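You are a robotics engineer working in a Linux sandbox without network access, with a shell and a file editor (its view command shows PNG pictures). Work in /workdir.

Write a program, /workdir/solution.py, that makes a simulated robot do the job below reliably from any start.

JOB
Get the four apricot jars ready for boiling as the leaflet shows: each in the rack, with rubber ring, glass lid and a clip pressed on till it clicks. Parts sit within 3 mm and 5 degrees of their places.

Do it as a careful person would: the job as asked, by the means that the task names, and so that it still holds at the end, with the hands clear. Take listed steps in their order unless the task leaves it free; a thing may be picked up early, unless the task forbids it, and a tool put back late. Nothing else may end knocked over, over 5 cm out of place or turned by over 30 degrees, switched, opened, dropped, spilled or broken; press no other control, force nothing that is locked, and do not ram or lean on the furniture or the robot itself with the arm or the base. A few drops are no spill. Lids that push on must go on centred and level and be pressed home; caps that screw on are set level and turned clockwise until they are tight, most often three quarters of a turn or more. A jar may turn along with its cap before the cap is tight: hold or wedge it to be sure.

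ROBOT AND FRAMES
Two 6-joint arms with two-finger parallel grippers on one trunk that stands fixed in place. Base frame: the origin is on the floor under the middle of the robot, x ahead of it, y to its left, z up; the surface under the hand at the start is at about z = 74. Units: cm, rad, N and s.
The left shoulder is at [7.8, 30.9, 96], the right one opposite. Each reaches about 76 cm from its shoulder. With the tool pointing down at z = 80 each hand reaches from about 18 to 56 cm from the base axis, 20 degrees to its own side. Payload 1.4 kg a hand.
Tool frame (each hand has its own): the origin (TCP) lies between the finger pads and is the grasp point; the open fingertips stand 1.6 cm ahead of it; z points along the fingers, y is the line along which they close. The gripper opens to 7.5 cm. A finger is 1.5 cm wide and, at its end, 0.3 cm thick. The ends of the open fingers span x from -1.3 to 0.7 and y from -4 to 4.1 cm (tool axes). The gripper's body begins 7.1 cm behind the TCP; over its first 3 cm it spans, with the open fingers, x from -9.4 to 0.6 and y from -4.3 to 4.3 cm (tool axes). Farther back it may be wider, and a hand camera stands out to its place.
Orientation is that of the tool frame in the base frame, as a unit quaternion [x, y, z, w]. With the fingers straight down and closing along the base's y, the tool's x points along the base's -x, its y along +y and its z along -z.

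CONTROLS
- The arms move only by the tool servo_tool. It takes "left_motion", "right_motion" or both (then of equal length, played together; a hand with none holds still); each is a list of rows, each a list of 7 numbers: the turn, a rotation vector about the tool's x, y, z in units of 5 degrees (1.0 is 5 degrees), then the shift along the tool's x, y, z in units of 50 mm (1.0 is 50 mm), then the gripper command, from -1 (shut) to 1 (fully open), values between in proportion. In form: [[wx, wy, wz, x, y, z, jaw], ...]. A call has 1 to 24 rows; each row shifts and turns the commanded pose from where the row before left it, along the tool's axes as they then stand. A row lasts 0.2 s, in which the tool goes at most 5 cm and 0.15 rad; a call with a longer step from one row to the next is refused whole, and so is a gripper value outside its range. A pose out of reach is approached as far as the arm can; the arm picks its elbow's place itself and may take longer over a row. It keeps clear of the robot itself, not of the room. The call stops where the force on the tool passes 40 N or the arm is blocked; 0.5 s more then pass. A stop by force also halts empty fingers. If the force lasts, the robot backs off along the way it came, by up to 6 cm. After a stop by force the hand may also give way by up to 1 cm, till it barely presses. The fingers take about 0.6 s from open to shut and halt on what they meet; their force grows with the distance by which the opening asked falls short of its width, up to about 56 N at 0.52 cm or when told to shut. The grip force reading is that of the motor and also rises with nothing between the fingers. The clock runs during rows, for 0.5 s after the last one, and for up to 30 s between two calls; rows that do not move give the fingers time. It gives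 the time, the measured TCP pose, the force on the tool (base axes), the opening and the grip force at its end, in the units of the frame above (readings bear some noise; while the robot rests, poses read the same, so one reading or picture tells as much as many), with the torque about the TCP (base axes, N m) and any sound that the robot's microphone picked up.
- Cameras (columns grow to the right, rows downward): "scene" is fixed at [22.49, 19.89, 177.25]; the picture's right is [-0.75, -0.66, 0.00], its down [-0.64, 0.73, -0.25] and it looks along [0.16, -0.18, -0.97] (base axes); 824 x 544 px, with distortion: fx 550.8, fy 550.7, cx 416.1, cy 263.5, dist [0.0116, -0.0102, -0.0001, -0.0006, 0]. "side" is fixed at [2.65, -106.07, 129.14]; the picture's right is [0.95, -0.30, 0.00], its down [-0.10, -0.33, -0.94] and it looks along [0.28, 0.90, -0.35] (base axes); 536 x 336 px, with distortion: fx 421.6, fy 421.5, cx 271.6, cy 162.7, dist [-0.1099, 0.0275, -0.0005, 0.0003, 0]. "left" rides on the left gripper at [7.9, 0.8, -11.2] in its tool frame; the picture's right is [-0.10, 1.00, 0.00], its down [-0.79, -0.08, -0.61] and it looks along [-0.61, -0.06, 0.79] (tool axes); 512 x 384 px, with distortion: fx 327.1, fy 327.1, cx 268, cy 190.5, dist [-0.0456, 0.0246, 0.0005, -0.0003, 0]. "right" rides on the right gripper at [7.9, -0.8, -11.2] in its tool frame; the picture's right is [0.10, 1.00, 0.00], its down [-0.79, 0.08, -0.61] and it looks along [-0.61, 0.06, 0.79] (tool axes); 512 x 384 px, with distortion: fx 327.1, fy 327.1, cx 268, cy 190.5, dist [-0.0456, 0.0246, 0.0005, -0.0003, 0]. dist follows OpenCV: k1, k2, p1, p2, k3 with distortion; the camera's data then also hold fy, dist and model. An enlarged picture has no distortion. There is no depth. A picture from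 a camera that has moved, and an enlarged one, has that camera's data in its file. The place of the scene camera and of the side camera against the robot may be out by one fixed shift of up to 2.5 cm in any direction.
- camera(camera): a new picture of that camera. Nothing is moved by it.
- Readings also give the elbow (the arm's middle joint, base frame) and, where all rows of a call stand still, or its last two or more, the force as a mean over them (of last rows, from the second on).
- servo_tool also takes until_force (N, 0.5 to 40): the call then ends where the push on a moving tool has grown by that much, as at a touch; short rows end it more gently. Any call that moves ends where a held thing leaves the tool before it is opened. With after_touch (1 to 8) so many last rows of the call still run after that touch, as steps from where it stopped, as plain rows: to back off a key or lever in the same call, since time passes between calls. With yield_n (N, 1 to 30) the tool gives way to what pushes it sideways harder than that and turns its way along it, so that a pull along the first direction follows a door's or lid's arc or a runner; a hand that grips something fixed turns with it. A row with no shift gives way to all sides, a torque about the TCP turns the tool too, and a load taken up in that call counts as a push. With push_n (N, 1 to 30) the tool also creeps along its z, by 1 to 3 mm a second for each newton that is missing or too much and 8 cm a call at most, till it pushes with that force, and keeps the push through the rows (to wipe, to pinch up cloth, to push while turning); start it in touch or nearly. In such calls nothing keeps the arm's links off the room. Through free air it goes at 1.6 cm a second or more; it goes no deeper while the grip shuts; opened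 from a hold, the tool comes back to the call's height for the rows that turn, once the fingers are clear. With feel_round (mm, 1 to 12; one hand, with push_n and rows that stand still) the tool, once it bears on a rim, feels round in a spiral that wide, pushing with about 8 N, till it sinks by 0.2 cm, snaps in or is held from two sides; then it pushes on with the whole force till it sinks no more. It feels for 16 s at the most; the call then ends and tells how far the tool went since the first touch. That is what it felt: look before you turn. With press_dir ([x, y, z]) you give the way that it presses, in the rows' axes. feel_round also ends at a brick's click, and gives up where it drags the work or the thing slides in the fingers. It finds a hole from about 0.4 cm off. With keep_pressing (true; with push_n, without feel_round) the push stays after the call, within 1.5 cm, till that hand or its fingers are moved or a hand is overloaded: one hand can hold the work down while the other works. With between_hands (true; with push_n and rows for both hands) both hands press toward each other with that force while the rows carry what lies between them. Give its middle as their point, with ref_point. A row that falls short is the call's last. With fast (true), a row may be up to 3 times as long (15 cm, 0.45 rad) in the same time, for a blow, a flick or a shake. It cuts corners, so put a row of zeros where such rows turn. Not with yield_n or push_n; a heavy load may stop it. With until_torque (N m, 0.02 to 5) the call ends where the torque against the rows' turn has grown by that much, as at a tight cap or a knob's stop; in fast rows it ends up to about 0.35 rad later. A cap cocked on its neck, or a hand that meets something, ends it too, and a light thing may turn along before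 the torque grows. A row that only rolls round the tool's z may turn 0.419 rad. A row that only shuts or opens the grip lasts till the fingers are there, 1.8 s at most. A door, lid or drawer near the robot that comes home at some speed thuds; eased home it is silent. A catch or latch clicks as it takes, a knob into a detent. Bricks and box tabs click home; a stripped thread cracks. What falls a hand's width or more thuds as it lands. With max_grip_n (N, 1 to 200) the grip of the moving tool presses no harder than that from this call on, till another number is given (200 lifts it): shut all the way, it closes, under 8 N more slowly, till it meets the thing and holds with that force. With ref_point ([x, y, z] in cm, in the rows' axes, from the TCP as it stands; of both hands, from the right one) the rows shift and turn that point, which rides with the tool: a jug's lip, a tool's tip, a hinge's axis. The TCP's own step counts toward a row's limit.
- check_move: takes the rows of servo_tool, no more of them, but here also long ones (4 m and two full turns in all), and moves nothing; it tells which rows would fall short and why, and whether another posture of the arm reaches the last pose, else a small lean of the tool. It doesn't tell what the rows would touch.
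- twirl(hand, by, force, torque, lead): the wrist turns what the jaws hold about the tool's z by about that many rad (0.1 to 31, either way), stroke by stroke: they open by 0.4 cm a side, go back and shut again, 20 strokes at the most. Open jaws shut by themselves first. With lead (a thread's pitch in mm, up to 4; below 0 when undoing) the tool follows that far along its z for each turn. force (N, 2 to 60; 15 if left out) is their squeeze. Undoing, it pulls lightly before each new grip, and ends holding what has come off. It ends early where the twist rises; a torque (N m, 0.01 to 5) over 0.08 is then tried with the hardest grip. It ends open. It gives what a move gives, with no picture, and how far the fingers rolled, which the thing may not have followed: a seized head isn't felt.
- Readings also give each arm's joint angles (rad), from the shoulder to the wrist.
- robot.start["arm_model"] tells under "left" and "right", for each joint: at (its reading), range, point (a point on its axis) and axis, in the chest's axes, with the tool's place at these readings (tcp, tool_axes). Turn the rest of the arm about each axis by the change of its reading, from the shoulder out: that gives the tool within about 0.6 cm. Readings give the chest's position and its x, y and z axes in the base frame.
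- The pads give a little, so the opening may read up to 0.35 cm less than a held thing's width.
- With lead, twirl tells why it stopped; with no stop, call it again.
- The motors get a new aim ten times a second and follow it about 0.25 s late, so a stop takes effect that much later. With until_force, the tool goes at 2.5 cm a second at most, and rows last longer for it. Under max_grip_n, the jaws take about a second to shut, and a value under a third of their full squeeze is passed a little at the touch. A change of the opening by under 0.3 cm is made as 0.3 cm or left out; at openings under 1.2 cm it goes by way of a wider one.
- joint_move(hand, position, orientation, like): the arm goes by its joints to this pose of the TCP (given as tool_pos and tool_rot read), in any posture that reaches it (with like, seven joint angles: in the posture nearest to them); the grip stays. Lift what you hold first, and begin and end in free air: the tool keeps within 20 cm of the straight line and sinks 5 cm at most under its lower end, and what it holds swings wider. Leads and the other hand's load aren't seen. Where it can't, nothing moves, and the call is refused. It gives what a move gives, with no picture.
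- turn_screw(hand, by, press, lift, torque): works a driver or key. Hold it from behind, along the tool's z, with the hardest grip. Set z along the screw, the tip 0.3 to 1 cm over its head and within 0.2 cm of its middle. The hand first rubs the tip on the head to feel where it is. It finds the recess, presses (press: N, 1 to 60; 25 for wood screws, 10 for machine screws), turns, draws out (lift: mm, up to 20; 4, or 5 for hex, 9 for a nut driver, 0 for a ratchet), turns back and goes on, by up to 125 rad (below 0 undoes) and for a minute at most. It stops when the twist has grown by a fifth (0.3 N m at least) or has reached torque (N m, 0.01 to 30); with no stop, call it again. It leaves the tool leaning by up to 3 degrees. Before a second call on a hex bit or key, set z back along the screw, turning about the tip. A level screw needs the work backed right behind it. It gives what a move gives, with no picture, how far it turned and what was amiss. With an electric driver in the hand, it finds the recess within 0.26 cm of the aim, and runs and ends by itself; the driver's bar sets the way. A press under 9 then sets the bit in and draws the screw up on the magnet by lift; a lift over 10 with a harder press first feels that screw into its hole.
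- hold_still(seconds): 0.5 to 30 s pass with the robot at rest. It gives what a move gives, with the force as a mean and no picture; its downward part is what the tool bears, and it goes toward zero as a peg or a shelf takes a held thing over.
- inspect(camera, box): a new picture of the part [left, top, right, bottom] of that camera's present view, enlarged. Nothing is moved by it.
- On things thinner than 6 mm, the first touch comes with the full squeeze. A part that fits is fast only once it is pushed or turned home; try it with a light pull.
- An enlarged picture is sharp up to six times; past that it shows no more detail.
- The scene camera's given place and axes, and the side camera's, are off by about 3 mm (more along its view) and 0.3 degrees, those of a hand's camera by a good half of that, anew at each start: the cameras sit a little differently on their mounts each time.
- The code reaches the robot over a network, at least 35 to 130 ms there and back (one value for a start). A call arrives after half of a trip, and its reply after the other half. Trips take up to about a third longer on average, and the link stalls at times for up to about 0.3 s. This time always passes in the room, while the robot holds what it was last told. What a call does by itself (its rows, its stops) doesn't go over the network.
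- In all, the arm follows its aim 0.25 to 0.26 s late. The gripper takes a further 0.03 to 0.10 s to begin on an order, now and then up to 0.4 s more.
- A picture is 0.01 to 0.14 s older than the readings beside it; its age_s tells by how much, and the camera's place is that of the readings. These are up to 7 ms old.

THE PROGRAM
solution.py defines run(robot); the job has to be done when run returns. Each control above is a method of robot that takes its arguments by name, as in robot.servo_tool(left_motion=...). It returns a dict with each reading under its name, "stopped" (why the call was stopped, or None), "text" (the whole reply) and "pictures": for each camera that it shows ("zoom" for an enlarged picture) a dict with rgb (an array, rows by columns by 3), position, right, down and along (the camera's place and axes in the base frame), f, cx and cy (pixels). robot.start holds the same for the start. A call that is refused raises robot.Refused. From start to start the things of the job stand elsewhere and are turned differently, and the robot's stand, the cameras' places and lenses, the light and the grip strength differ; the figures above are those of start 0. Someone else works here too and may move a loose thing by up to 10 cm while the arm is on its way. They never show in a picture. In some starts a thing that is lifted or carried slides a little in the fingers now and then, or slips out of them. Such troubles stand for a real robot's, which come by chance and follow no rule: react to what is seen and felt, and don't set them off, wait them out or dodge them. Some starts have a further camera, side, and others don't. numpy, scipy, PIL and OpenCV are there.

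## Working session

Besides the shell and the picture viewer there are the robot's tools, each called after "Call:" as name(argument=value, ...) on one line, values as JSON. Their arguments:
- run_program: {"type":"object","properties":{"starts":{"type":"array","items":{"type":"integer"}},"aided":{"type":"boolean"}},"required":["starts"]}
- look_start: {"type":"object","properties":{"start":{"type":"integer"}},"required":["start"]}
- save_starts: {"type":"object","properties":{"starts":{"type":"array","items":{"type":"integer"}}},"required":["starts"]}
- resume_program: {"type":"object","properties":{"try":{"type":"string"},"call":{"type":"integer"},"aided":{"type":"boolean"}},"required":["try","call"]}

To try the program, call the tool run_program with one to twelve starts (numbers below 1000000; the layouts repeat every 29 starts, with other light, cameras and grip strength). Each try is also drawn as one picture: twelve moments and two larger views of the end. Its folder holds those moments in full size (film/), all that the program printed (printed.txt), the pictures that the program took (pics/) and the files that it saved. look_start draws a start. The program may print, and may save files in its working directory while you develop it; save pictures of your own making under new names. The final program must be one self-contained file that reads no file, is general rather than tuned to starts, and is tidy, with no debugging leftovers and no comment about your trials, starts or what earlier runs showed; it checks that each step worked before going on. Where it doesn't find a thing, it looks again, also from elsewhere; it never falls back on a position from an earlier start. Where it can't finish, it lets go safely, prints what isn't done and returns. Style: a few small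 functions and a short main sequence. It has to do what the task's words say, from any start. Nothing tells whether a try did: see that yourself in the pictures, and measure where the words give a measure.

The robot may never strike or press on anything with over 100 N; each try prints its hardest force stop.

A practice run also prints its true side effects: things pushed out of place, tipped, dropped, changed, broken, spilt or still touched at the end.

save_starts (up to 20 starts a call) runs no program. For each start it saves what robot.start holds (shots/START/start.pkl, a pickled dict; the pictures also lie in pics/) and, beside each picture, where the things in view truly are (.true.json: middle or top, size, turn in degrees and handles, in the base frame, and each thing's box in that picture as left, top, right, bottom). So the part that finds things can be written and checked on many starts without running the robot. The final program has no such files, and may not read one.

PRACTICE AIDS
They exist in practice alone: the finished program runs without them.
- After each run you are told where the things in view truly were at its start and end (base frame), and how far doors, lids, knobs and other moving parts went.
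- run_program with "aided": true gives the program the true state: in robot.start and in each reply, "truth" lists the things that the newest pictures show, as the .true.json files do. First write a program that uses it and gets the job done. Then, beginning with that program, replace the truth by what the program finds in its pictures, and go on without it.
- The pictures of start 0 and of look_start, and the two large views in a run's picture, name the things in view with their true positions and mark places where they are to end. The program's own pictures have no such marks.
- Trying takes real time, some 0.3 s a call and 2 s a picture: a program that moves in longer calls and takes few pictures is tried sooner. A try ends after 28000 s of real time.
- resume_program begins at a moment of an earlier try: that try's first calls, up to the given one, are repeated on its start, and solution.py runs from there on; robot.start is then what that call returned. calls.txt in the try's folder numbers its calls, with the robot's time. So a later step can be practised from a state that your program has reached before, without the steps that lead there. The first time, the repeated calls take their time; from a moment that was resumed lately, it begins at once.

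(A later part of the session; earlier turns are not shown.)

```bash
cd /workdir && cat src/p3_arm.py src/p4_room.py
```

```text
# ---------------------------------------------------------------- the arms

SHOULDER_OUT, UPPER_ARM, FOREARM, WRIST = 2.0, 26.4, np.array([-6.0, 0, 24.5]), 7.4
HAND = np.array([4.4, 0, 16.63])
LOWEST = np.array([-2.4, -1.45, 0.45, -1.47, -1.47, -2.0])
HIGHEST = np.array([2.4, 1.98, 2.95, 1.47, 1.47, 2.0])
FRICTION = np.array([0.005, 0.026, 0.019, 0.016, 0.014, 0.012])
LEAD_RANGE = np.array([0.006, 0.018, 0.014, 0.022, 0.012, 0.012])
BREAKAWAY = np.array([0.015, 0.03, 0.035, 0, 0, 0])
# How far a joint may be expected from its aim when it was told to stay, and when it was told to move.
AT_REST = np.array([0.0007, 0.001, 0.003, 0.005, 0.005, 0.005])
ON_THE_MOVE = np.array([0.004, 0.008, 0.014, 0.01, 0.01, 0.01])
STIFFNESS = np.array([80, 80, 80, 13, 13, 13])
WRIST_TORQUE, JAR_WEIGHT = 1.6, 2.5
STROKE = [1, 3, 4, 5]
OPEN = 7.5
BACKLASH = np.array([0.0033, 0.0008, 0.0005, 0.0004, 0.0013, 0.0002])
SHOULDER_TILT = -0.0165
# Expected size of an arm's errors: the joints' zeros, the turn and shift of the shoulder, and those of the hand.
ERROR_SIZE = np.r_[[0.015] * 3, [0.05] * 3, [0.004, 0.005, 0.001], [1.5, 1.5, 0.7], [0.007] * 3, [0.1] * 3]


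def forward(u, base):
    R = rot(Z * u[0])
    p = base + R @ X * SHOULDER_OUT
    for angle, link in zip(u[1:4], (Z * UPPER_ARM, FOREARM, Z * WRIST)):
        R = R @ rot(Y * angle)
        p = p + R @ link
    R = R @ rot(X * u[4]) @ rot(Z * u[5])
    return pose(R, p + R @ HAND)


def inverse(T, base):
    """Joint angles for a tool pose, or None if it is too far."""
    w = T[:3, 3] - T[:3, :3] @ HAND - base
    swing = heading(w)
    R = rot(-Z * swing) @ T[:3, :3]
    pitch = np.arctan2(R[0, 2], R[2, 2]) % (2 * np.pi)
    r, z = np.hypot(*w[:2]) - SHOULDER_OUT - WRIST * np.sin(pitch), w[2] - WRIST * np.cos(pitch)
    fore = norm(FOREARM)
    bend = (r * r + z * z - UPPER_ARM ** 2 - fore ** 2) / (2 * UPPER_ARM * fore)
    if abs(bend) > 1:
        return None
    shoulder = np.arctan2(r, z) - np.arctan2(fore * np.sqrt(1 - bend ** 2), UPPER_ARM + fore * bend)
    elbow = np.arccos(bend) - np.arctan2(FOREARM[0], FOREARM[2])
    return np.array([swing, shoulder, elbow, pitch - shoulder - elbow,
                     -np.arcsin(np.clip(R[1, 2], -1, 1)), np.arctan2(R[1, 0], R[1, 1])])


def bending(u, slack):
    """How far weight and backlash set the links off the motors' angles."""
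    upper, fore, hand = np.sin(np.cumsum(u[1:4]) - [0, 0.24, 0])
    sideways = np.sin(u[4]) * np.cos(u[1:4].sum())
    return np.array([0, 4.4 * upper + 6.4 * fore, 4 * fore, 9.5 * hand, 8 * sideways, 0]) / 1000 - BACKLASH * slack


class Arm:
    """One arm. Its poses are true poses in the room, not the motors' readings."""

    def __init__(self, robot, side):
        self.robot, self.side = robot, side
        self.base = np.array(robot.start["chest position"]) + robot.start["arm_model"][side]["point"][0]
        self.base[2] = robot.start["chest position"][2]
        self.error = np.zeros(len(ERROR_SIZE))
        self.sightings = []
        self.way, self.slack = np.zeros(6, int), np.zeros(6)
        self.lead = np.outer([0, 1, -1], FRICTION)  # indexed by a joint's way: at rest, forward, backward
        self.asked, self.white, self.snapped = OPEN, np.zeros(3), False
        self.load, self.grip, self.source, self.other = None, None, None, None
        self.take(robot.start)
        self.command, self.unsure = self.read, True
        self.wide = View(robot.start["pictures"][side])
        self.mount = inv(self.read) @ self.wide.given

    def take(self, reply):
        """Note the readings. The joint angles are refined by the tool's pose, which reads finer."""
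        self.reply, self.width = reply, reply[self.side + "_width"]
        self.snapped |= "snap" in reply["text"]
        self.read = pose(Rotation.from_quat(reply[self.side + "_tool_rot"]).as_matrix(), reply[self.side + "_tool_pos"])
        sign = 1 if self.side == "right" else -1
        angles = np.delete(reply[self.side + "_joint angles"], 2)
        self.u = (angles - np.eye(6)[4] * np.pi / 2) * [sign, 1, 1, 1, sign, sign]
        self.steady(self.u, 0.004)

    def steady(self, expected, spread):
        """Weigh the pose's noisy reading against the expected joint angles, unless the two are far apart."""
        def errors(change):
            gap = inv(self.read) @ forward(self.u + change, self.base)
            return np.r_[gap[:3, 3] / 0.05, rotvec(gap) / 0.001, (self.u + change - expected) / spread]

        change = step_to_zero(errors, 6)
        self.u = self.u + change * (norm(errors(change)[:3]) < 6)

    def shoulder(self, error):
        return pose(rot(error[6:9] + Y * SHOULDER_TILT), self.base + error[9:12])

    def model(self, u, slack, error):
        links = forward(u + error[:6] + bending(u, slack), 0)
        return self.shoulder(error) @ links @ pose(rot(error[12:15]), error[15:])

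    @property
    def T(self):
        return self.model(self.u, self.slack, self.error)

    def solve(self, T, margin=0.0):
        """Motor angles that put the tool at T, or None."""
        error = self.error
        u = inverse(inv(self.shoulder(error)) @ T @ inv(pose(rot(error[12:15]), error[15:])), 0)
        if u is None:
            return None
        u = u - error[:6] - bending(u - error[:6], self.slack)
        return u if (u > LOWEST + margin).all() and (u < HIGHEST - margin).all() else None

    def misfit(self, sighting, error):
        u, slack, seen, root = sighting
        gap = seen @ self.model(u, slack, error) @ self.mount
        return root @ np.r_[cv2.Rodrigues(gap[:3, :3])[0].ravel(), gap[:3, 3]]

    def learn(self, camera, weight):
        """Refit the arm's errors to one more sighting of its camera's true pose; False if that is far off the rest."""
        if self.sightings and norm((camera - self.T @ self.mount)[:2, 3]) > 1.2:
            return False
        spread = inv(weight) + np.diag([0.0012] * 3 + [0.05] * 3) ** 2
        self.sightings.append((self.u, self.slack, inv(camera), np.linalg.cholesky(inv(spread)).T))

        def errors(error):
            return np.concatenate([error / ERROR_SIZE] + [self.misfit(sighting, error) for sighting in self.sightings])

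        self.error = least_squares(errors, self.error, x_scale=ERROR_SIZE, max_nfev=6).x
        return True

    def look(self, points=None):
        """A picture from the hand's camera, enlarged on the given points."""
        self.wide.T = self.T @ self.mount
        if points is None:
            return View(self.robot.camera(camera=self.side)["pictures"][self.side], self.wide.T, self.white)
        zoom = self.robot.inspect(camera=self.side, box=self.wide.box(points))["pictures"]["zoom"]
        return View(zoom, self.wide.T, self.white)

    def sees(self, T, points, border):
        """Which points the hand's camera has in its picture, and not behind a held lid, with the tool at T."""
        view = View(self.wide.picture, T @ self.mount)
        pixels = view.project(points)
        if self.load and self.load.kind == "lid":
            lid = apply(T, self.load.middle)
            return view.inside(pixels, border) & (norm(view.at_height(pixels, lid[2]) - lid, axis=1) > RIM)
        return view.inside(pixels, border)

    def line(self, start, goal, speed):
        """Joint angles along a straight line, or else a curve within reach, that starts and ends gently."""
        A, B = forward(start, self.base), forward(goal, self.base)
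        spin = (goal[0] - goal[5]) - (start[0] - start[5])
        spin += wrap(heading(B[:3, 1]) - heading(A[:3, 1]) - spin) if abs(A[2, 1]) + abs(B[2, 1]) < 0.7 else 0
        level = pose(rot(-Z * spin) @ B[:3, :3], B[:3, 3])
        length = max(norm(B[:3, 3] - A[:3, 3]), 36 * np.hypot(spin, norm(rotvec(inv(A) @ level))),
                     25 * np.abs(goal - start).max())
        count = int(1.3 * length / speed) + 2
        steps = np.arange(1, count + 1) / count
        steps -= 0.8 * np.sin(2 * np.pi * steps) / (2 * np.pi) * min(1.0, 4 / count + 0.3)
        path = []
        for t in steps:
            T = between(A, level, t)
            path.append(inverse(pose(rot(Z * spin * t) @ T[:3, :3], T[:3, 3]), self.base))
        low, high = np.minimum(LOWEST, start) - 0.04, np.maximum(HIGHEST, start) + 0.04
        if any(u is None or (u < low).any() or (u > high).any() for u in path):
            return [start + t * (goal - start) for t in steps]
        return path

    def send(self, poses, **options):
        """Lead the commanded pose through poses; tells whether the robot stopped short."""
        jaw = 2 * self.asked / OPEN - 1
        rows = []
        for goal in poses:
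            start, step = self.command, inv(self.command) @ goal
            parts = int(max(norm(step[:3, 3]) / 4.8, norm(rotvec(step)) / 0.145)) + 1
            for k in range(parts):
                T = between(start, goal, (k + 1) / parts)
                step, self.command = inv(self.command) @ T, T
                rows.append([float(v) for v in (*rotvec(step) / (5 * DEG), *step[:3, 3] / 5, jaw)])
        for k in range(0, len(rows), 24):
            self.take(self.robot.servo_tool(**{self.side + "_motion": rows[k:k + 24]}, **options))
            stopped = self.reply["stopped"] or "out of reach" in self.reply["text"]
            if stopped:
                self.other.take(self.reply)
                for arm in (self, self.other):
                    arm.command, arm.unsure = arm.read, True
                return stopped
        return False

    def levers(self, u, point):
        """How far (m a rad) each joint moves a point of the hand."""
        places = np.array([apply(forward(u + 1e-4 * nudge, self.base), point) for nudge in np.eye(7, 6)])
        return (places[:6] - places[6]) / 1e-2

    def led(self, u, way):
        """The command that brings the joints to u in these ways, against their friction and a jar's weight."""
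        lead = self.lead[way, range(6)]
        lead[1] *= 0.35 + norm((forward(u, self.base)[:3, 3] - self.base)[:2]) / 65
        if self.load and self.load.kind == "jar":
            lead += JAR_WEIGHT * self.levers(u, self.load.middle)[:, 2] / STIFFNESS
        lead[2] = max(lead[2], 0.3 - u[2])
        return forward(u + lead, self.base)

    def follow(self, path):
        """Run along joint angles, and learn from a short, free move how far the commands have to lead."""
        start, last, way, run, poses = self.u, self.u, self.way * [1, 0, 0, 1, 1, 1], np.zeros(6), []
        for u in path:
            step = np.where(np.abs(u - last) > 0.0007, u - last, 0)
            run = np.where(step * way < 0, 0, run) + np.abs(step)
            way, last = np.where(step == 0, way, np.sign(step)).astype(int), last + step
            poses.append(self.led(last, way))
        stopped = self.send(poses + poses[-1:])
        if not stopped:
            self.steady(last, np.where(run > 0, ON_THE_MOVE, AT_REST))
        self.slack = np.where((way != 0) & ((np.abs(self.u - start) > 0.002) | (run > 0.02)), way, self.slack)
        if not self.unsure and len(path) <= 6 and last[1] - self.u[1] < 0.015:
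            telling = np.where(way == 0, self.way == 0, run > BREAKAWAY)
            lead = self.lead[way, range(6)] + 0.6 * telling * np.clip(last - self.u, -0.014, 0.014)
            self.lead[way, range(6)] = way * FRICTION + np.clip(lead - way * FRICTION, -LEAD_RANGE, LEAD_RANGE)
        self.way = way
        return stopped

    def path(self, goals, speed=3.5):
        """Joint angles along straight lines through the goals (speed in cm a row)."""
        path = [self.u]
        for T in goals:
            u = self.solve(T, -0.04)
            if u is None:
                raise Trouble("the %s hand cannot reach %s" % (self.side, T[:3, 3].round(1)))
            path += self.line(path[-1], u, speed)
        return path[1:]

    def go(self, *goals, speed=3.5):
        return self.follow(self.path(goals, speed))

    def bend(self, start, T, point, joints):
        """Angles that bring a point of the hand to its place at T by the given joints alone."""
        u, level = start.copy(), [1, 1, 1 in joints]
        for _ in range(3):
            slack = np.where(np.abs(u - start) > 0.002, np.sign(u - start), self.slack)

            def gap(change):
                now = self.model(u + change @ np.eye(6)[joints], slack, self.error)
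                return np.r_[(apply(T, point) - apply(now, point)) * level,
                             cv2.Rodrigues(T[:3, :3] @ now[:3, :3].T)[0].ravel() * [1, 1, 5]]

            u[joints] += step_to_zero(gap, len(joints))
        return u

    def above(self, T, point, height):
        """The pose from which a stroke of that height ends at T."""
        u = self.solve(T, -0.04)
        if u is None:
            raise Trouble("the %s hand cannot reach %s" % (self.side, T[:3, 3].round(1)))
        u = self.bend(u, shift(Z * height) @ T, point, STROKE)
        return self.model(np.clip(u, LOWEST, HIGHEST), self.slack, self.error)

    def skew(self, T, point):
        """By how much the hand would stand askew at T after a stroke."""
        return norm(rotvec(inv(T) @ self.model(self.bend(self.u, T, point, STROKE), self.slack, self.error)))

    def stroke(self, T, point=(0, 0, 0), speed=1.0):
        """A short, exact way up or down. The elbow sticks and slips in small moves, so it stays put."""
        change = self.bend(self.u, T, point, STROKE) - self.u
        change[(change * self.way < 0) & (np.abs(change) < 0.003)] = 0
        count = int(norm(self.miss(T, point)) / speed) + 1
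        return self.follow([self.u + change * (k + 1) / count for k in range(count)])

    def trim(self, T, point=(0, 0, 0), within=0.07, tries=4):
        """Take out what is left of the level miss with the wrist alone."""
        for _ in range(tries):
            if norm(self.miss(T, point)[:2]) < within and abs(rotvec(T @ inv(self.T))[2]) < 1.0 * DEG:
                break
            self.follow([self.bend(self.u, T, point, STROKE[1:])])

    def bear(self, start, point, forces):
        """Push down with a point of the hand, each soft joint led past its start by its share of the force.
        A push that is too much for the wrist is slanted along the hand."""
        levers, poses = self.levers(start, point), []
        for force in forces:
            torques = levers @ (-Z * force)
            excess = torques[3:5] - np.clip(torques[3:5], -WRIST_TORQUE, WRIST_TORQUE)
            torques -= levers[:, :2] @ np.linalg.solve(levers[3:5, :2], excess)
            poses.append(forward(start + self.lead[0] + torques / STIFFNESS, self.base))
        return self.send(poses)

    def miss(self, T, point=(0, 0, 0)):
        return apply(T, point) - apply(self.T, point)

    def jaws(self, width, force=200, rows=1):
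        self.asked, before = float(np.clip(width, 0, OPEN)), self.u
        self.send([self.command] * rows, max_grip_n=force)
        self.steady(before, AT_REST)

    def resync(self):
        """In free air, after a stop: command the present pose outright, so that the command is known again."""
        if self.unsure:
            with contextlib.suppress(self.robot.Refused):
                position, quaternion = self.command[:3, 3], Rotation.from_matrix(self.command[:3, :3]).as_quat()
                self.take(self.robot.joint_move(hand=self.side, position=position.tolist(),
                                                orientation=quaternion.tolist()))
                self.unsure = False


# ---------------------------------------------------------------- the things and the room they leave

def circle(radius, z, count=48):
    angles = np.arange(count) * 2 * np.pi / count
    return np.c_[radius * np.cos(angles), radius * np.sin(angles), np.full(count, z)]


def polyline(corners, step):
    """Middles and spans of short pieces of a line through the corners."""
    points, spans = [], []
    for a, b in zip(corners, corners[1:]):
        count = max(1, round(norm(b - a) / step))
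        points += [a + (b - a) * (k + 0.5) / count for k in range(count)]
        spans += [(b - a) / count] * count
    return np.array(points), np.array(spans)


def filled(box, step):
    """Points that fill a box, given by its low and high corner."""
    lines = [np.linspace(low, high, int((high - low) / step) + 2) for low, high in box.T]
    return np.array(list(itertools.product(*lines)))


# A jar's origin is at its foot, a ring's and a lid's in the middle, a clip's where it bears on the lid.
# A clip's x runs from leg to leg and its y across the strip.
RIM, JAR_TOP, RING_HOLE, STRIP, LEG = 2.9, 8.4, 2.35, 0.8, 3.15
CLIP = np.array([(0.61, 0, 0), (1.42, 0, 0.75), (2.44, 0, 0.75), (LEG, 0, 0.16), (LEG, 0, -1.8), (3.01, 0, -2.11),
                 (3.29, 0, -2.47)])
CLIP = np.r_[CLIP[::-1] * [-1, 1, 1], CLIP]
FINGER = np.array([(0.65, 0.9, -1.59), (0.65, 0.75, -1.19), (0.65, 0.25, 1.52), (0.65, -0.03, 1.4), (-0.48, 0, 1.54),
                   (-2.11, 0.03, -0.28)])
FINGERS = [(FINGER + Y * OPEN / 2) * [1, side, 1] for side in (1, -1)]
SHAPE = {
    "fingers": np.concatenate(FINGERS),
    "jar": np.concatenate([circle(RIM, z, 20) for z in np.linspace(0, 7.5, 7)]
                          + [circle(radius, JAR_TOP, 16) for radius in (1.2, 2.3)]),
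    "ring": np.r_[circle(RIM, 0.15, 24), circle(RIM, -0.15, 24), circle(1.3, 0, 8)],
    "lid": np.r_[circle(RIM, 0.6, 24), circle(RIM, -0.6, 24), circle(1.5, 0.6, 12)],
    "clip": np.concatenate([polyline(CLIP + Y * y, 0.6)[0] for y in (-STRIP, STRIP)]),
}
SEAT = {"jar": 0.0, "ring": 7.65, "lid": 8.4, "clip": 9.1}
RACK_SHAPE = np.concatenate([circle(3.4, 3.0, 20) + holder for holder in HOLDERS] + [
    polyline(np.array([(x, -3, 4.0), (x, 3, 4.0)]), 0.7)[0] for x in (-11.8, 11.8)])
TRUNK_FRONT = 16.8
TRUNK = np.array([(TRUNK_FRONT - back, y, z) for y in np.arange(-43, 44, 2.0)
                  for back, z in [(0, 78), (0, 81), (0, 84), (0, 86.8), (2.8, 86.8), (5.8, 86.8), (8.8, 86.8)]])
TRUNK = np.concatenate([TRUNK] + [circle(6.0, z, 16) + (7.8, y, 0)
                                  for y in (-30.9, 30.9) for z in np.arange(89, 105, 2.5)])
# Boxes (low and high corner) round the hand, mirrored in y; those of the fingers count from their inner faces.
FINGER_BOXES = np.array([[(-1.2, 0, 0), (0.7, 0.5, 1.57)], [(-2.6, 0, -1.5), (0.8, 0.8, 0)],
                         [(-4.3, 0, -3.5), (0.8, 1.6, -1.5)], [(-7, 0, -7), (0.8, 2.3, -3.5)]])
BODY_BOXES = np.array([[(-9.4, 0, -10), (0.8, 4.8, -7)], [(-8, 0, -14), (-0.8, 3.6, -10)],
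                       [(-13, 0, -26), (3, 8, -14)], [(0, 0, -13), (9.6, 2.3, -9.8)]])
HAND_SHAPE = np.concatenate([filled(box, 2.5) * [1, side, 1]
                             for box in np.r_[FINGER_BOXES, BODY_BOXES] for side in (1, -1)])
CUBE = np.array(list(itertools.product((-1, 1), repeat=3)))


class Thing:
    def __init__(self, kind, T, score=0.0, colour=1.0):
        self.kind, self.T, self.score, self.colour = kind, T, score, colour
        self.holder, self.nudges = None, 0

    @property
    def points(self):
        return apply(self.T, SHAPE[self.kind])

    @property
    def middle(self):
        return self.points.mean(0)

    @property
    def foot(self):
        return np.r_[self.middle[:2], self.points[:, 2].min()]

    @property
    def tilt(self):
        return np.arccos(np.clip(self.T[2, 2], -1, 1))


def lying(thing):
    return 45 * DEG < thing.tilt < 135 * DEG


def clash(thing, other):
    """Whether two things would have to share their room, so that one of them is an illusion."""
    apart = thing.middle - other.middle
    if other.holder is not None and thing.kind != other.kind and apart[2] > -1 and thing.colour > 0.06:
        return False
    return norm(apart[:2]) < 1.5 + sum(part.kind != "clip" for part in (thing, other))


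def clearance(T, opening, obstacles):
    """Least distance from the fingers and from the rest of the hand at T to the obstacle points."""
    near = (obstacles - T[:3, 3]) @ T[:3, :3]
    near = near[norm(near - [-2, 0, -10], axis=1) < 24]
    near[:, 1] = np.abs(near[:, 1])
    boxes = np.r_[FINGER_BOXES + Y * opening / 2, BODY_BOXES]
    outside = np.maximum(boxes[:, :1] - near, near - boxes[:, 1:])
    gaps = (norm(np.maximum(outside, 0), axis=2) + np.minimum(outside.max(2), 0)).min(1, initial=9)
    up = T[2, :3]
    lowest = T[2, 3] + np.minimum(BODY_BOXES[:, 0] * up, BODY_BOXES[:, 1] * up)[:, [0, 2]].sum(1)
    lowest -= BODY_BOXES[:, 1, 1] * abs(up[1])
    return gaps[:4].min(), min(gaps[4:].min(), lowest.min() - MAT + 0.4)
```

```bash
cd /workdir && cat src/p7_plan.py src/p9_main.py
```

```text
# ---------------------------------------------------------------- choosing grips and ways

# A grip: the tool's pose in the thing's frame, the point between the pads that counts, the opening
# for the approach, the squeeze, and the openings at which the thing is held properly.
Grip = collections.namedtuple("Grip", "T pad opening force widths")
Move = collections.namedtuple("Move", "rating arm thing grip goals goal")
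HOVER = 6.0
YAWS = np.arange(0, 360, 15) * DEG
LEANS = np.arange(0.05, 0.86, 0.1)
PARK = {"left": aim(1.5, 0.3, (10, 60, 100)), "right": aim(-0.6, 0.25, (26, -43, 99))}
OUT_OF_SIGHT = aim(2.1, 0.3, (-10, 61, 100))
MEETING_PLACES = list(itertools.product((33, 39), (-9, -1, 7), (93, 99)))
BACK_OUT = shift(-Z * 7)
FLAT_PAD = np.array([0.1, 0, 1.2])
FINGER_LOWS = np.r_[FINGER, [(-7, 0, -6)]]


def grip_at(frame, pad, opening, force, widths):
    return Grip(frame @ shift(-np.array(pad, float)), np.array(pad, float), opening, force, widths)


def clip_by_legs(frame):
    return grip_at(shift(-Z * 0.9) @ frame, (0, 0, 0.75), OPEN, 45, (6.0, 6.9))


def pinches(strip):
    """Grips from above on a piece of a lying clip's strip, which runs along the x of that upright frame."""
    return [grip_at(strip @ aim(yaw, 0, Z * 0.3) @ turn(X * roll) @ turn(-Y * lean),
                    (0.05, 0, 1.0), 2.3, 25, (0.05, 1.5))
            for yaw in (0, np.pi) for lean in np.r_[-0.55:0.8:0.1] for roll in (0, 0.2, -0.2, 0.4, -0.4)]


def threaded(room, thing):
    """Whether a thing is a ring that may lie round a peg or a jar's neck, not one that has fallen."""
    in_rack = norm((thing.middle - room.rack[:3, 3])[:2]) < 13.5 and thing.middle[2] < PLATE + 6
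    return thing.kind == "ring" and thing.tilt < 28 * DEG and not in_rack


def grips(room, thing, handover=False):
    """Groups of grips; those of one group leave the same choice of poses for setting the thing down."""
    kind = thing.kind
    if kind == "jar":
        sideways = np.outer([1, -1], [0.6, 0.75, 0.9, 1.05, 1.57, 1.9, 2.2]).ravel()
        leans, height = (sideways, 4.4) if lying(thing) else (np.arange(0.05, 1.4, 0.1), 6.6)
        return [[grip_at(aim(yaw, lean, Z * height), (0, 0, 0), OPEN, 40, (5.1, 6.0)) for yaw in YAWS]
                for lean in leans]
    if kind == "lid":
        return [[grip_at(aim(yaw, lean), (0.2, 0, 1.2), OPEN, 20, (5.3, 6.0)) for yaw in YAWS]
                for lean in np.r_[-0.45:0.7:0.1, 0.7:1.1:0.03]]
    if kind == "ring":
        mat = min(room.mats, key=lambda mat: norm(mat[0][:3, 3] - thing.middle))[0] if room.mats else np.eye(4)
        yaws = heading(mat[:3, 0] @ thing.T[:3, :3]) + np.add.outer(np.arange(4) * 90, [0, -12, 12]).ravel() * DEG
        yaws = yaws if threaded(room, thing) else YAWS
        return [[grip_at(aim(yaw, lean) @ shift(Y * side * 2.67), FLAT_PAD, 1.1, 15, (0.2, 0.8)) for yaw in yaws]
                for lean in LEANS[1:] for side in (1, -1)]
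    upward = turn(-X * np.round(np.arctan2(*thing.T[2, 1:3]) / (np.pi / 2)) * np.pi / 2)
    if handover:
        return [[grip for grip in pinches(upward) if grip.T[2, 1] > 0 and grip.T[0, 2] * grip.T[0, 0] < -0.1]]
    spans = [clip_by_legs(upward @ aim(yaw, lean)) for yaw in (np.pi / 2, -np.pi / 2) for lean in np.r_[-0.45:1.0:0.1]]
    strips = [upward] + [shift((x, 0, -0.9)) @ upward @ turn(Z * np.pi / 2) for x in (-LEG, LEG)]
    return [[grip] for grip in spans + [grip for strip in strips if lying(thing) for grip in pinches(strip)]]


def astride(grip):
    """For a ring: the tool's pose with the open fingers on either side of it, nearer the one opposite the grip."""
    return grip.T @ shift(Y * inv(grip.T)[1, 3] * (1 - 0.5 / 2.67))


def ease(room, arm, T, opening, obstacles):
    """How comfortably the hand stands at T; minus infinity if it cannot."""
    u = arm.solve(T, 0.05)
    if u is None:
        return -np.inf
    tips = apply(T, np.concatenate([(FINGER_LOWS + Y * opening / 2) * [1, side, 1] for side in (1, -1)]))
    fingers, body = clearance(T, opening, obstacles)
    height = (tips[:, 2] - room.floor(tips)).min()
    under_trunk = tips[:, 0].min() < TRUNK_FRONT + arm.error[9] + 0.5
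    if fingers < 0.25 - room.unease or body < 0.8 - room.unease or height < -0.55 or under_trunk:
        return -np.inf
    margin = np.minimum(u - LOWEST, HIGHEST - u).min()
    return (1.5 * min(fingers, 1.2) + 0.5 * min(body, 3) + 2 * min(height, 0.1) + 4 * min(margin, 0.35)
            - 0.3 * abs(u[4]) - 0.2 * abs(u[5]) + room.unease * RANDOM.standard_normal())


def best(options, rate):
    """The highest rating and the option that has it."""
    return max(((rate(option), option) for option in options), key=lambda rated: rated[0], default=(-np.inf, None))


def best_goal(room, arm, thing, held, opening, goals):
    """The best of the goals for a thing whose pose in the tool's frame is held."""
    obstacles = room.obstacles(thing, *room.beneath(goals[0][:3, 3]))
    return best(goals, lambda goal: ease(room, arm, goal @ inv(held), opening, obstacles))


def plan_move(room, arm, thing, goals):
    """The best way for one arm to take a thing to one of the goals (None: to the other hand)."""
    obstacles, moves = room.obstacles(thing, *room.beneath(thing.middle)), []

    def rate(grip):
        rating = ease(room, arm, thing.T @ grip.T, grip.opening, obstacles)
        if thing.kind != "clip":
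            rating -= 1.5 * abs(np.arcsin(-grip.T[2, 0]) - 0.35)
        elif lying(thing):
            rating -= 4 * abs(grip.T[2, 2]) + abs(grip.T[1, 0] + 0.25) + abs(apply(grip.T, grip.pad)[0])
        if threaded(room, thing):
            rating = min(rating, ease(room, arm, thing.T @ astride(grip), OPEN, obstacles))
        return rating

    for group in grips(room, thing, handover=goals is None):
        rating, grip = best(group, rate)
        if rating > -np.inf:
            end, goal = (0, None) if goals is None else best_goal(room, arm, thing, inv(grip.T), grip.opening, goals)
            moves.append(Move(rating + end, arm, thing, grip, goals, goal))
    rating, move = best(moves, lambda move: move.rating)
    return move if rating > -np.inf else None


def best_move(room, moves):
    return best(filter(None, moves), lambda move: move.rating + (move.arm is room.left))[1]


def turned(T, kind):
    """The poses that are as good as T for that kind of thing."""
    return [T @ turn(Z * yaw) for yaw in ((0, np.pi) if kind == "clip" else YAWS)]


def plan_direct(room, thing, holder):
    """The move that ends in the holder, for a clip on its side by way of both hands."""
    if thing.kind == "clip" and lying(thing):
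        return plan_move(room, room.right, thing, None)
    seats = turned(room.seat(thing.kind, holder), thing.kind)
    return best_move(room, [plan_move(room, arm, thing, seats) for arm in (room.left, room.right)])


def free_spots(room, thing, near):
    """Flat, empty places between the mats' outer edges, the nearest first."""
    corners = [apply(frame, CUBE * np.r_[half, 0]) for frame, half in room.mats] + [apply(room.rack, circle(11, 0))]
    hull = cv2.convexHull(np.float32(np.concatenate(corners)[:, :2]))
    taken = cKDTree(np.concatenate([room.obstacles(thing)] + room.pegs)[:, :2])
    radius, spots = 5.0 if thing.kind == "jar" else 4.0, []
    for spot in sorted(np.mgrid[20:66:1.5, -40:56:1.5, 0:1].reshape(3, -1).T, key=lambda spot: norm(spot[:2] - near)):
        if (cv2.pointPolygonTest(hull, spot[:2].tolist(), True) > 2 and taken.query(spot[:2])[0] > radius + 1.5
                and all(norm(spot - other) > 5 for other in spots)):
            heights = room.floor(spot + circle(radius, 0, 16))
            if np.ptp(heights) == 0 and heights[0] != PLATE:
                spots.append(spot)
                yield spot + Z * heights[0]


def stagings(room, thing, spot):
    """Sets of resting poses at a spot from which the thing is easier to take, the most useful first."""
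    kind, ahead = thing.kind, heading(spot - (room.left if thing.kind == "jar" else room.right).base)
    if kind != "clip":
        sets = [[rot(Z * yaw) for yaw in YAWS]]
        if kind == "lid":
            sets.append([rot(Z * yaw) @ thing.T[:3, :3] for yaw in YAWS])
        if kind == "jar" and lying(thing):
            sets.append([rot(Z * (ahead + way)) @ rot(X * np.pi / 2) @ rot(Z * yaw)
                         for way in (0, np.pi) for yaw in YAWS])
    elif lying(thing):
        sets = [[rot(Z * (ahead + yaw * DEG)) @ rot(X * np.pi / 2) @ rot(Z * flip)
                 for yaw in yaws for flip in (0, np.pi)]
                for yaws in ((180, 160, 200), (135, 225), (110, 250), (80, 280))]
    else:
        rolls = np.array([80, 68, 58]) if thing.tilt < 1 else np.array([100, 112, 122])
        sets = [[rot(Z * yaw) @ rot(X * way * roll * DEG) for yaw in YAWS for way in (1, -1)] for roll in rolls]
    return [[resting(kind, R, spot) for R in turns] for turns in sets]


def settled(kind, T):
    """How a thing comes to rest when let go at T: a clip that leans far enough falls on its side."""
    if kind == "lid":
        return resting(kind, np.eye(3), Thing(kind, T).foot)
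    if kind != "clip" or not lying(Thing(kind, T)):
        return T
    back = unit(T[:3, 2] * [1, 1, 0])
    return resting(kind, np.c_[np.cross(Z, back), Z, back], Thing(kind, T).foot)


def plan_detour(room, thing, holder):
    """A move to a free spot, if possible to one from which the thing can go straight to the holder."""
    arms = (room.left, room.right)[::1 if thing.kind in ("jar", "ring") else -1]
    near = {"jar": (42, 30), "ring": (42, 30), "lid": (37, 0), "clip": (38, -22)}[thing.kind]
    moves, start = [], thing.T
    for arm, spot in itertools.product(arms, list(itertools.islice(free_spots(room, thing, near), 5))):
        move = next(filter(None, (plan_move(room, arm, thing, goals) for goals in stagings(room, thing, spot))), None)
        if move:
            thing.T = settled(thing.kind, move.goal)
            onward, thing.T = plan_direct(room, thing, holder), start
            if onward:
                return move
            moves.append(move)
    return moves[0] if moves else None


def plan(room, kind, holder):
    """The next move towards getting a thing of that kind into the holder; None if none can be taken."""
    things = room.loose(kind)
    stray = [thing for thing in things if norm((thing.middle - room.rack[:3, 3])[:2]) < 11.5]
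    for choice in (stray, things):
        move = best_move(room, [plan_direct(room, thing, holder) for thing in choice])
        move = move or next(filter(None, (plan_detour(room, thing, holder) for thing in choice)), None)
        if move:
            return move
    return None


def plan_nudge(room, thing):
    """An arm, and its pose in the thing's frame, whose closing fingers push a leaning ring or lid uphill."""
    uphill, obstacles = unit(thing.T[2, :3] * [1, 1, 0]), room.obstacles(thing, *room.beneath(thing.middle))
    middle = 0.5 * uphill + Z * 0.3 * (thing.kind == "lid")
    options = [(arm, aim(yaw, lean, middle) @ shift(-FLAT_PAD))
               for arm in (room.left, room.right) for yaw in YAWS for lean in LEANS[1:6]]
    rating, option = best([(arm, T) for arm, T in options if abs(T[:3, 1] @ uphill) > 0.5], lambda option: (
        ease(room, option[0], thing.T @ option[1], OPEN, obstacles) + 4 * abs(option[1][:3, 1] @ uphill)))
    return option if rating > -np.inf else None


def plan_take(room, holder):
    """The left hand's grip for the clip in the right hand, and its goals: the seat, or else a place on the table."""
    clip, hand = room.right.load, apply(shift(Z * 100) @ inv(room.right.load.T), HAND_SHAPE)
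    stands = ([resting("clip", rot(Z * yaw * DEG), spot) for yaw in (75, 90, 105, 255, 270, 285)]
              for spot in free_spots(room, clip, (38, -2)))
    for goals in itertools.chain([turned(room.seat("clip", holder), "clip")], itertools.islice(stands, 5)):
        rating, grip = best([clip_by_legs(aim(np.pi / 2, lean)) for lean in LEANS], lambda grip: (
            best_goal(room, room.left, clip, inv(grip.T), OPEN, goals)[0] + 1.5 * grip.T[2, 0]
            + 3 * min(*clearance(shift(Z * 100) @ grip.T, OPEN, hand), 1)))
        if rating > -np.inf:
            return grip, goals
    raise Trouble("the left hand has no place for a clip")


def plan_meeting(room, grip):
    """A pose in which the right hand holds its clip level, so that the left hand can come down on it with that grip."""
    clip, obstacles = room.right.load, room.obstacles()

    def rate(T):
        if room.right.solve(T, 0.1) is None:
            return -np.inf
        take, higher, hover = [shift(Z * up) @ T @ clip.T @ grip.T for up in (0, 3, HOVER)]
        eases = [ease(room, room.right, T, 1, obstacles),
                 *[ease(room, room.left, U, OPEN, obstacles) for U in (take, hover)],
                 2 + 0.4 * clearance(T @ BACK_OUT, 4, obstacles)[1]]
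        return min(eases) + min(*clearance(higher, OPEN, apply(T, HAND_SHAPE)), 2) - 1.5 * take[2, 2]

    rating, T = best([pose(rot(Z * yaw) @ rot(X * tilt * DEG), place) @ inv(clip.T)
                      for place in MEETING_PLACES for yaw in YAWS for tilt in range(0, 61, 15)], rate)
    if rating == -np.inf:
        raise Trouble("the clip cannot be handed over")
    return T


def raised(arm, T, height):
    """A pose within reach at that height, above T or a little nearer to the shoulder."""
    inward = unit((arm.base - T[:3, 3]) * [1, 1, 0])
    for back, tip in ((0, 0), (3, 0), (0, 0.2), (6, 0), (0, 0.4), (10, 0), (15, 0), (6, 0.4)):
        via = pose(rot(np.cross(Z, inward) * tip) @ T[:3, :3], T[:3, 3] + Z * (height - T[2, 3]) + inward * back)
        if arm.solve(via, 0.03) is not None:
            return [via]
    return []


def leeway(arm, T, obstacles):
    """Least distance from the hand at T and its load to the obstacles (a tree of points)."""
    load = obstacles.query(apply(T, arm.load.points), distance_upper_bound=4)[0].min() if arm.load else np.inf
    return min(*clearance(T, arm.width, obstacles.data), load)


def straight_ways(arm, goal):
    """Paths to a pose: the direct one, and others that go up first and come down last."""
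    for height in (0, 86, 91, 96, 101, 106):
        vias = [via for T in (arm.T, goal) if T[2, 3] < height - 1 for via in raised(arm, T, height)]
        if vias or not height:
            yield arm.path(vias + [goal])


def roundabout_ways(arm, goal):
    """Paths to a pose by way of raised postures that are picked at random."""
    up, down = [raised(arm, T, 92) if T[2, 3] < 91 else [] for T in (arm.T, goal)]
    middle = (arm.u + arm.path([goal])[-1]) / 2
    for u in np.clip(middle + RANDOM.normal(0, 0.4, (80, 6)), LOWEST + 0.2, HIGHEST - 0.2):
        via = arm.model(u, arm.slack, arm.error)
        if 92 < via[2, 3] < 110 and via[2, 2] < 0.1:
            with contextlib.suppress(Trouble):
                yield arm.path(up + [via] + down + [goal])


def travel(room, arm, goal):
    """Go to a pose by a way that keeps the hand and its load clear of everything."""
    if norm(arm.T - goal) < 0.01:
        return
    arm.resync()
    obstacles = cKDTree(np.r_[room.obstacles(), apply(arm.other.T, HAND_SHAPE)])

    def rate(path):
        gaps = np.array([leeway(arm, arm.model(u, arm.slack, arm.error), obstacles)
                         for a, b in zip([arm.u] + path, path) for u in ((a + b) / 2, b)])
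        clear = gaps.min() >= min(0.6, gaps[0], gaps[-1]) - 0.3
        return -(np.maximum(3 - gaps, 0) ** 3).sum() - 0.1 * len(path) if clear else -np.inf

    rating, path = best(straight_ways(arm, goal), rate)
    if rating == -np.inf:
        rating, path = best(roundabout_ways(arm, goal), rate)
    if rating == -np.inf:
        raise Trouble("the %s hand has no clear way" % arm.side)
    if arm.follow(path) or norm(arm.miss(goal)) > 3:
        raise Trouble("the %s hand was held up on its way" % arm.side)


# ---------------------------------------------------------------- the job

PATIENCE = 24


def open_steps(room):
    """What is left to do, in the leaflet's order; the far holders come first."""
    far = np.zeros(len(HOLDERS)) if room.rack is None else norm(apply(room.rack, HOLDERS) - room.left.base, axis=1)
    return [(kind, holder) for level, kind in enumerate(KINDS) for holder in np.argsort(-far).tolist()
            if len(room.stack(holder)) <= level]


def get_ready(room):
    """With the hands empty and parked, find the things; get to know the arms if that is not done yet."""
    clear_hands(room)
    room.left.go(OUT_OF_SIGHT)
    room.survey()
    park(room, room.left)
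    for arm in (room.left, room.right):
        if len(arm.sightings) < 4:
            calibrate(room, arm)
    look_around(room)


def run(robot):
    room, ready, tries = Room(robot), False, collections.Counter()
    setbacks = (Trouble, robot.Refused, ValueError)
    while open_steps(room) and tries[open_steps(room)[0]] < PATIENCE:
        step = open_steps(room)[0]
        room.unease = 0.04 * min(tries[step], 10)
        tries[step] += 1
        try:
            if ready:
                advance(room, *step)
            else:
                get_ready(room)
            ready = True
        except setbacks as trouble:
            print(trouble)
            ready = False
    with contextlib.suppress(*setbacks):
        clear_hands(room)
    left = ["%s in holder %d" % (kind, holder + 1) for kind, holder in open_steps(room)]
    print("Not done: " + ", ".join(left) if left else "All four jars are ready for boiling.")
```

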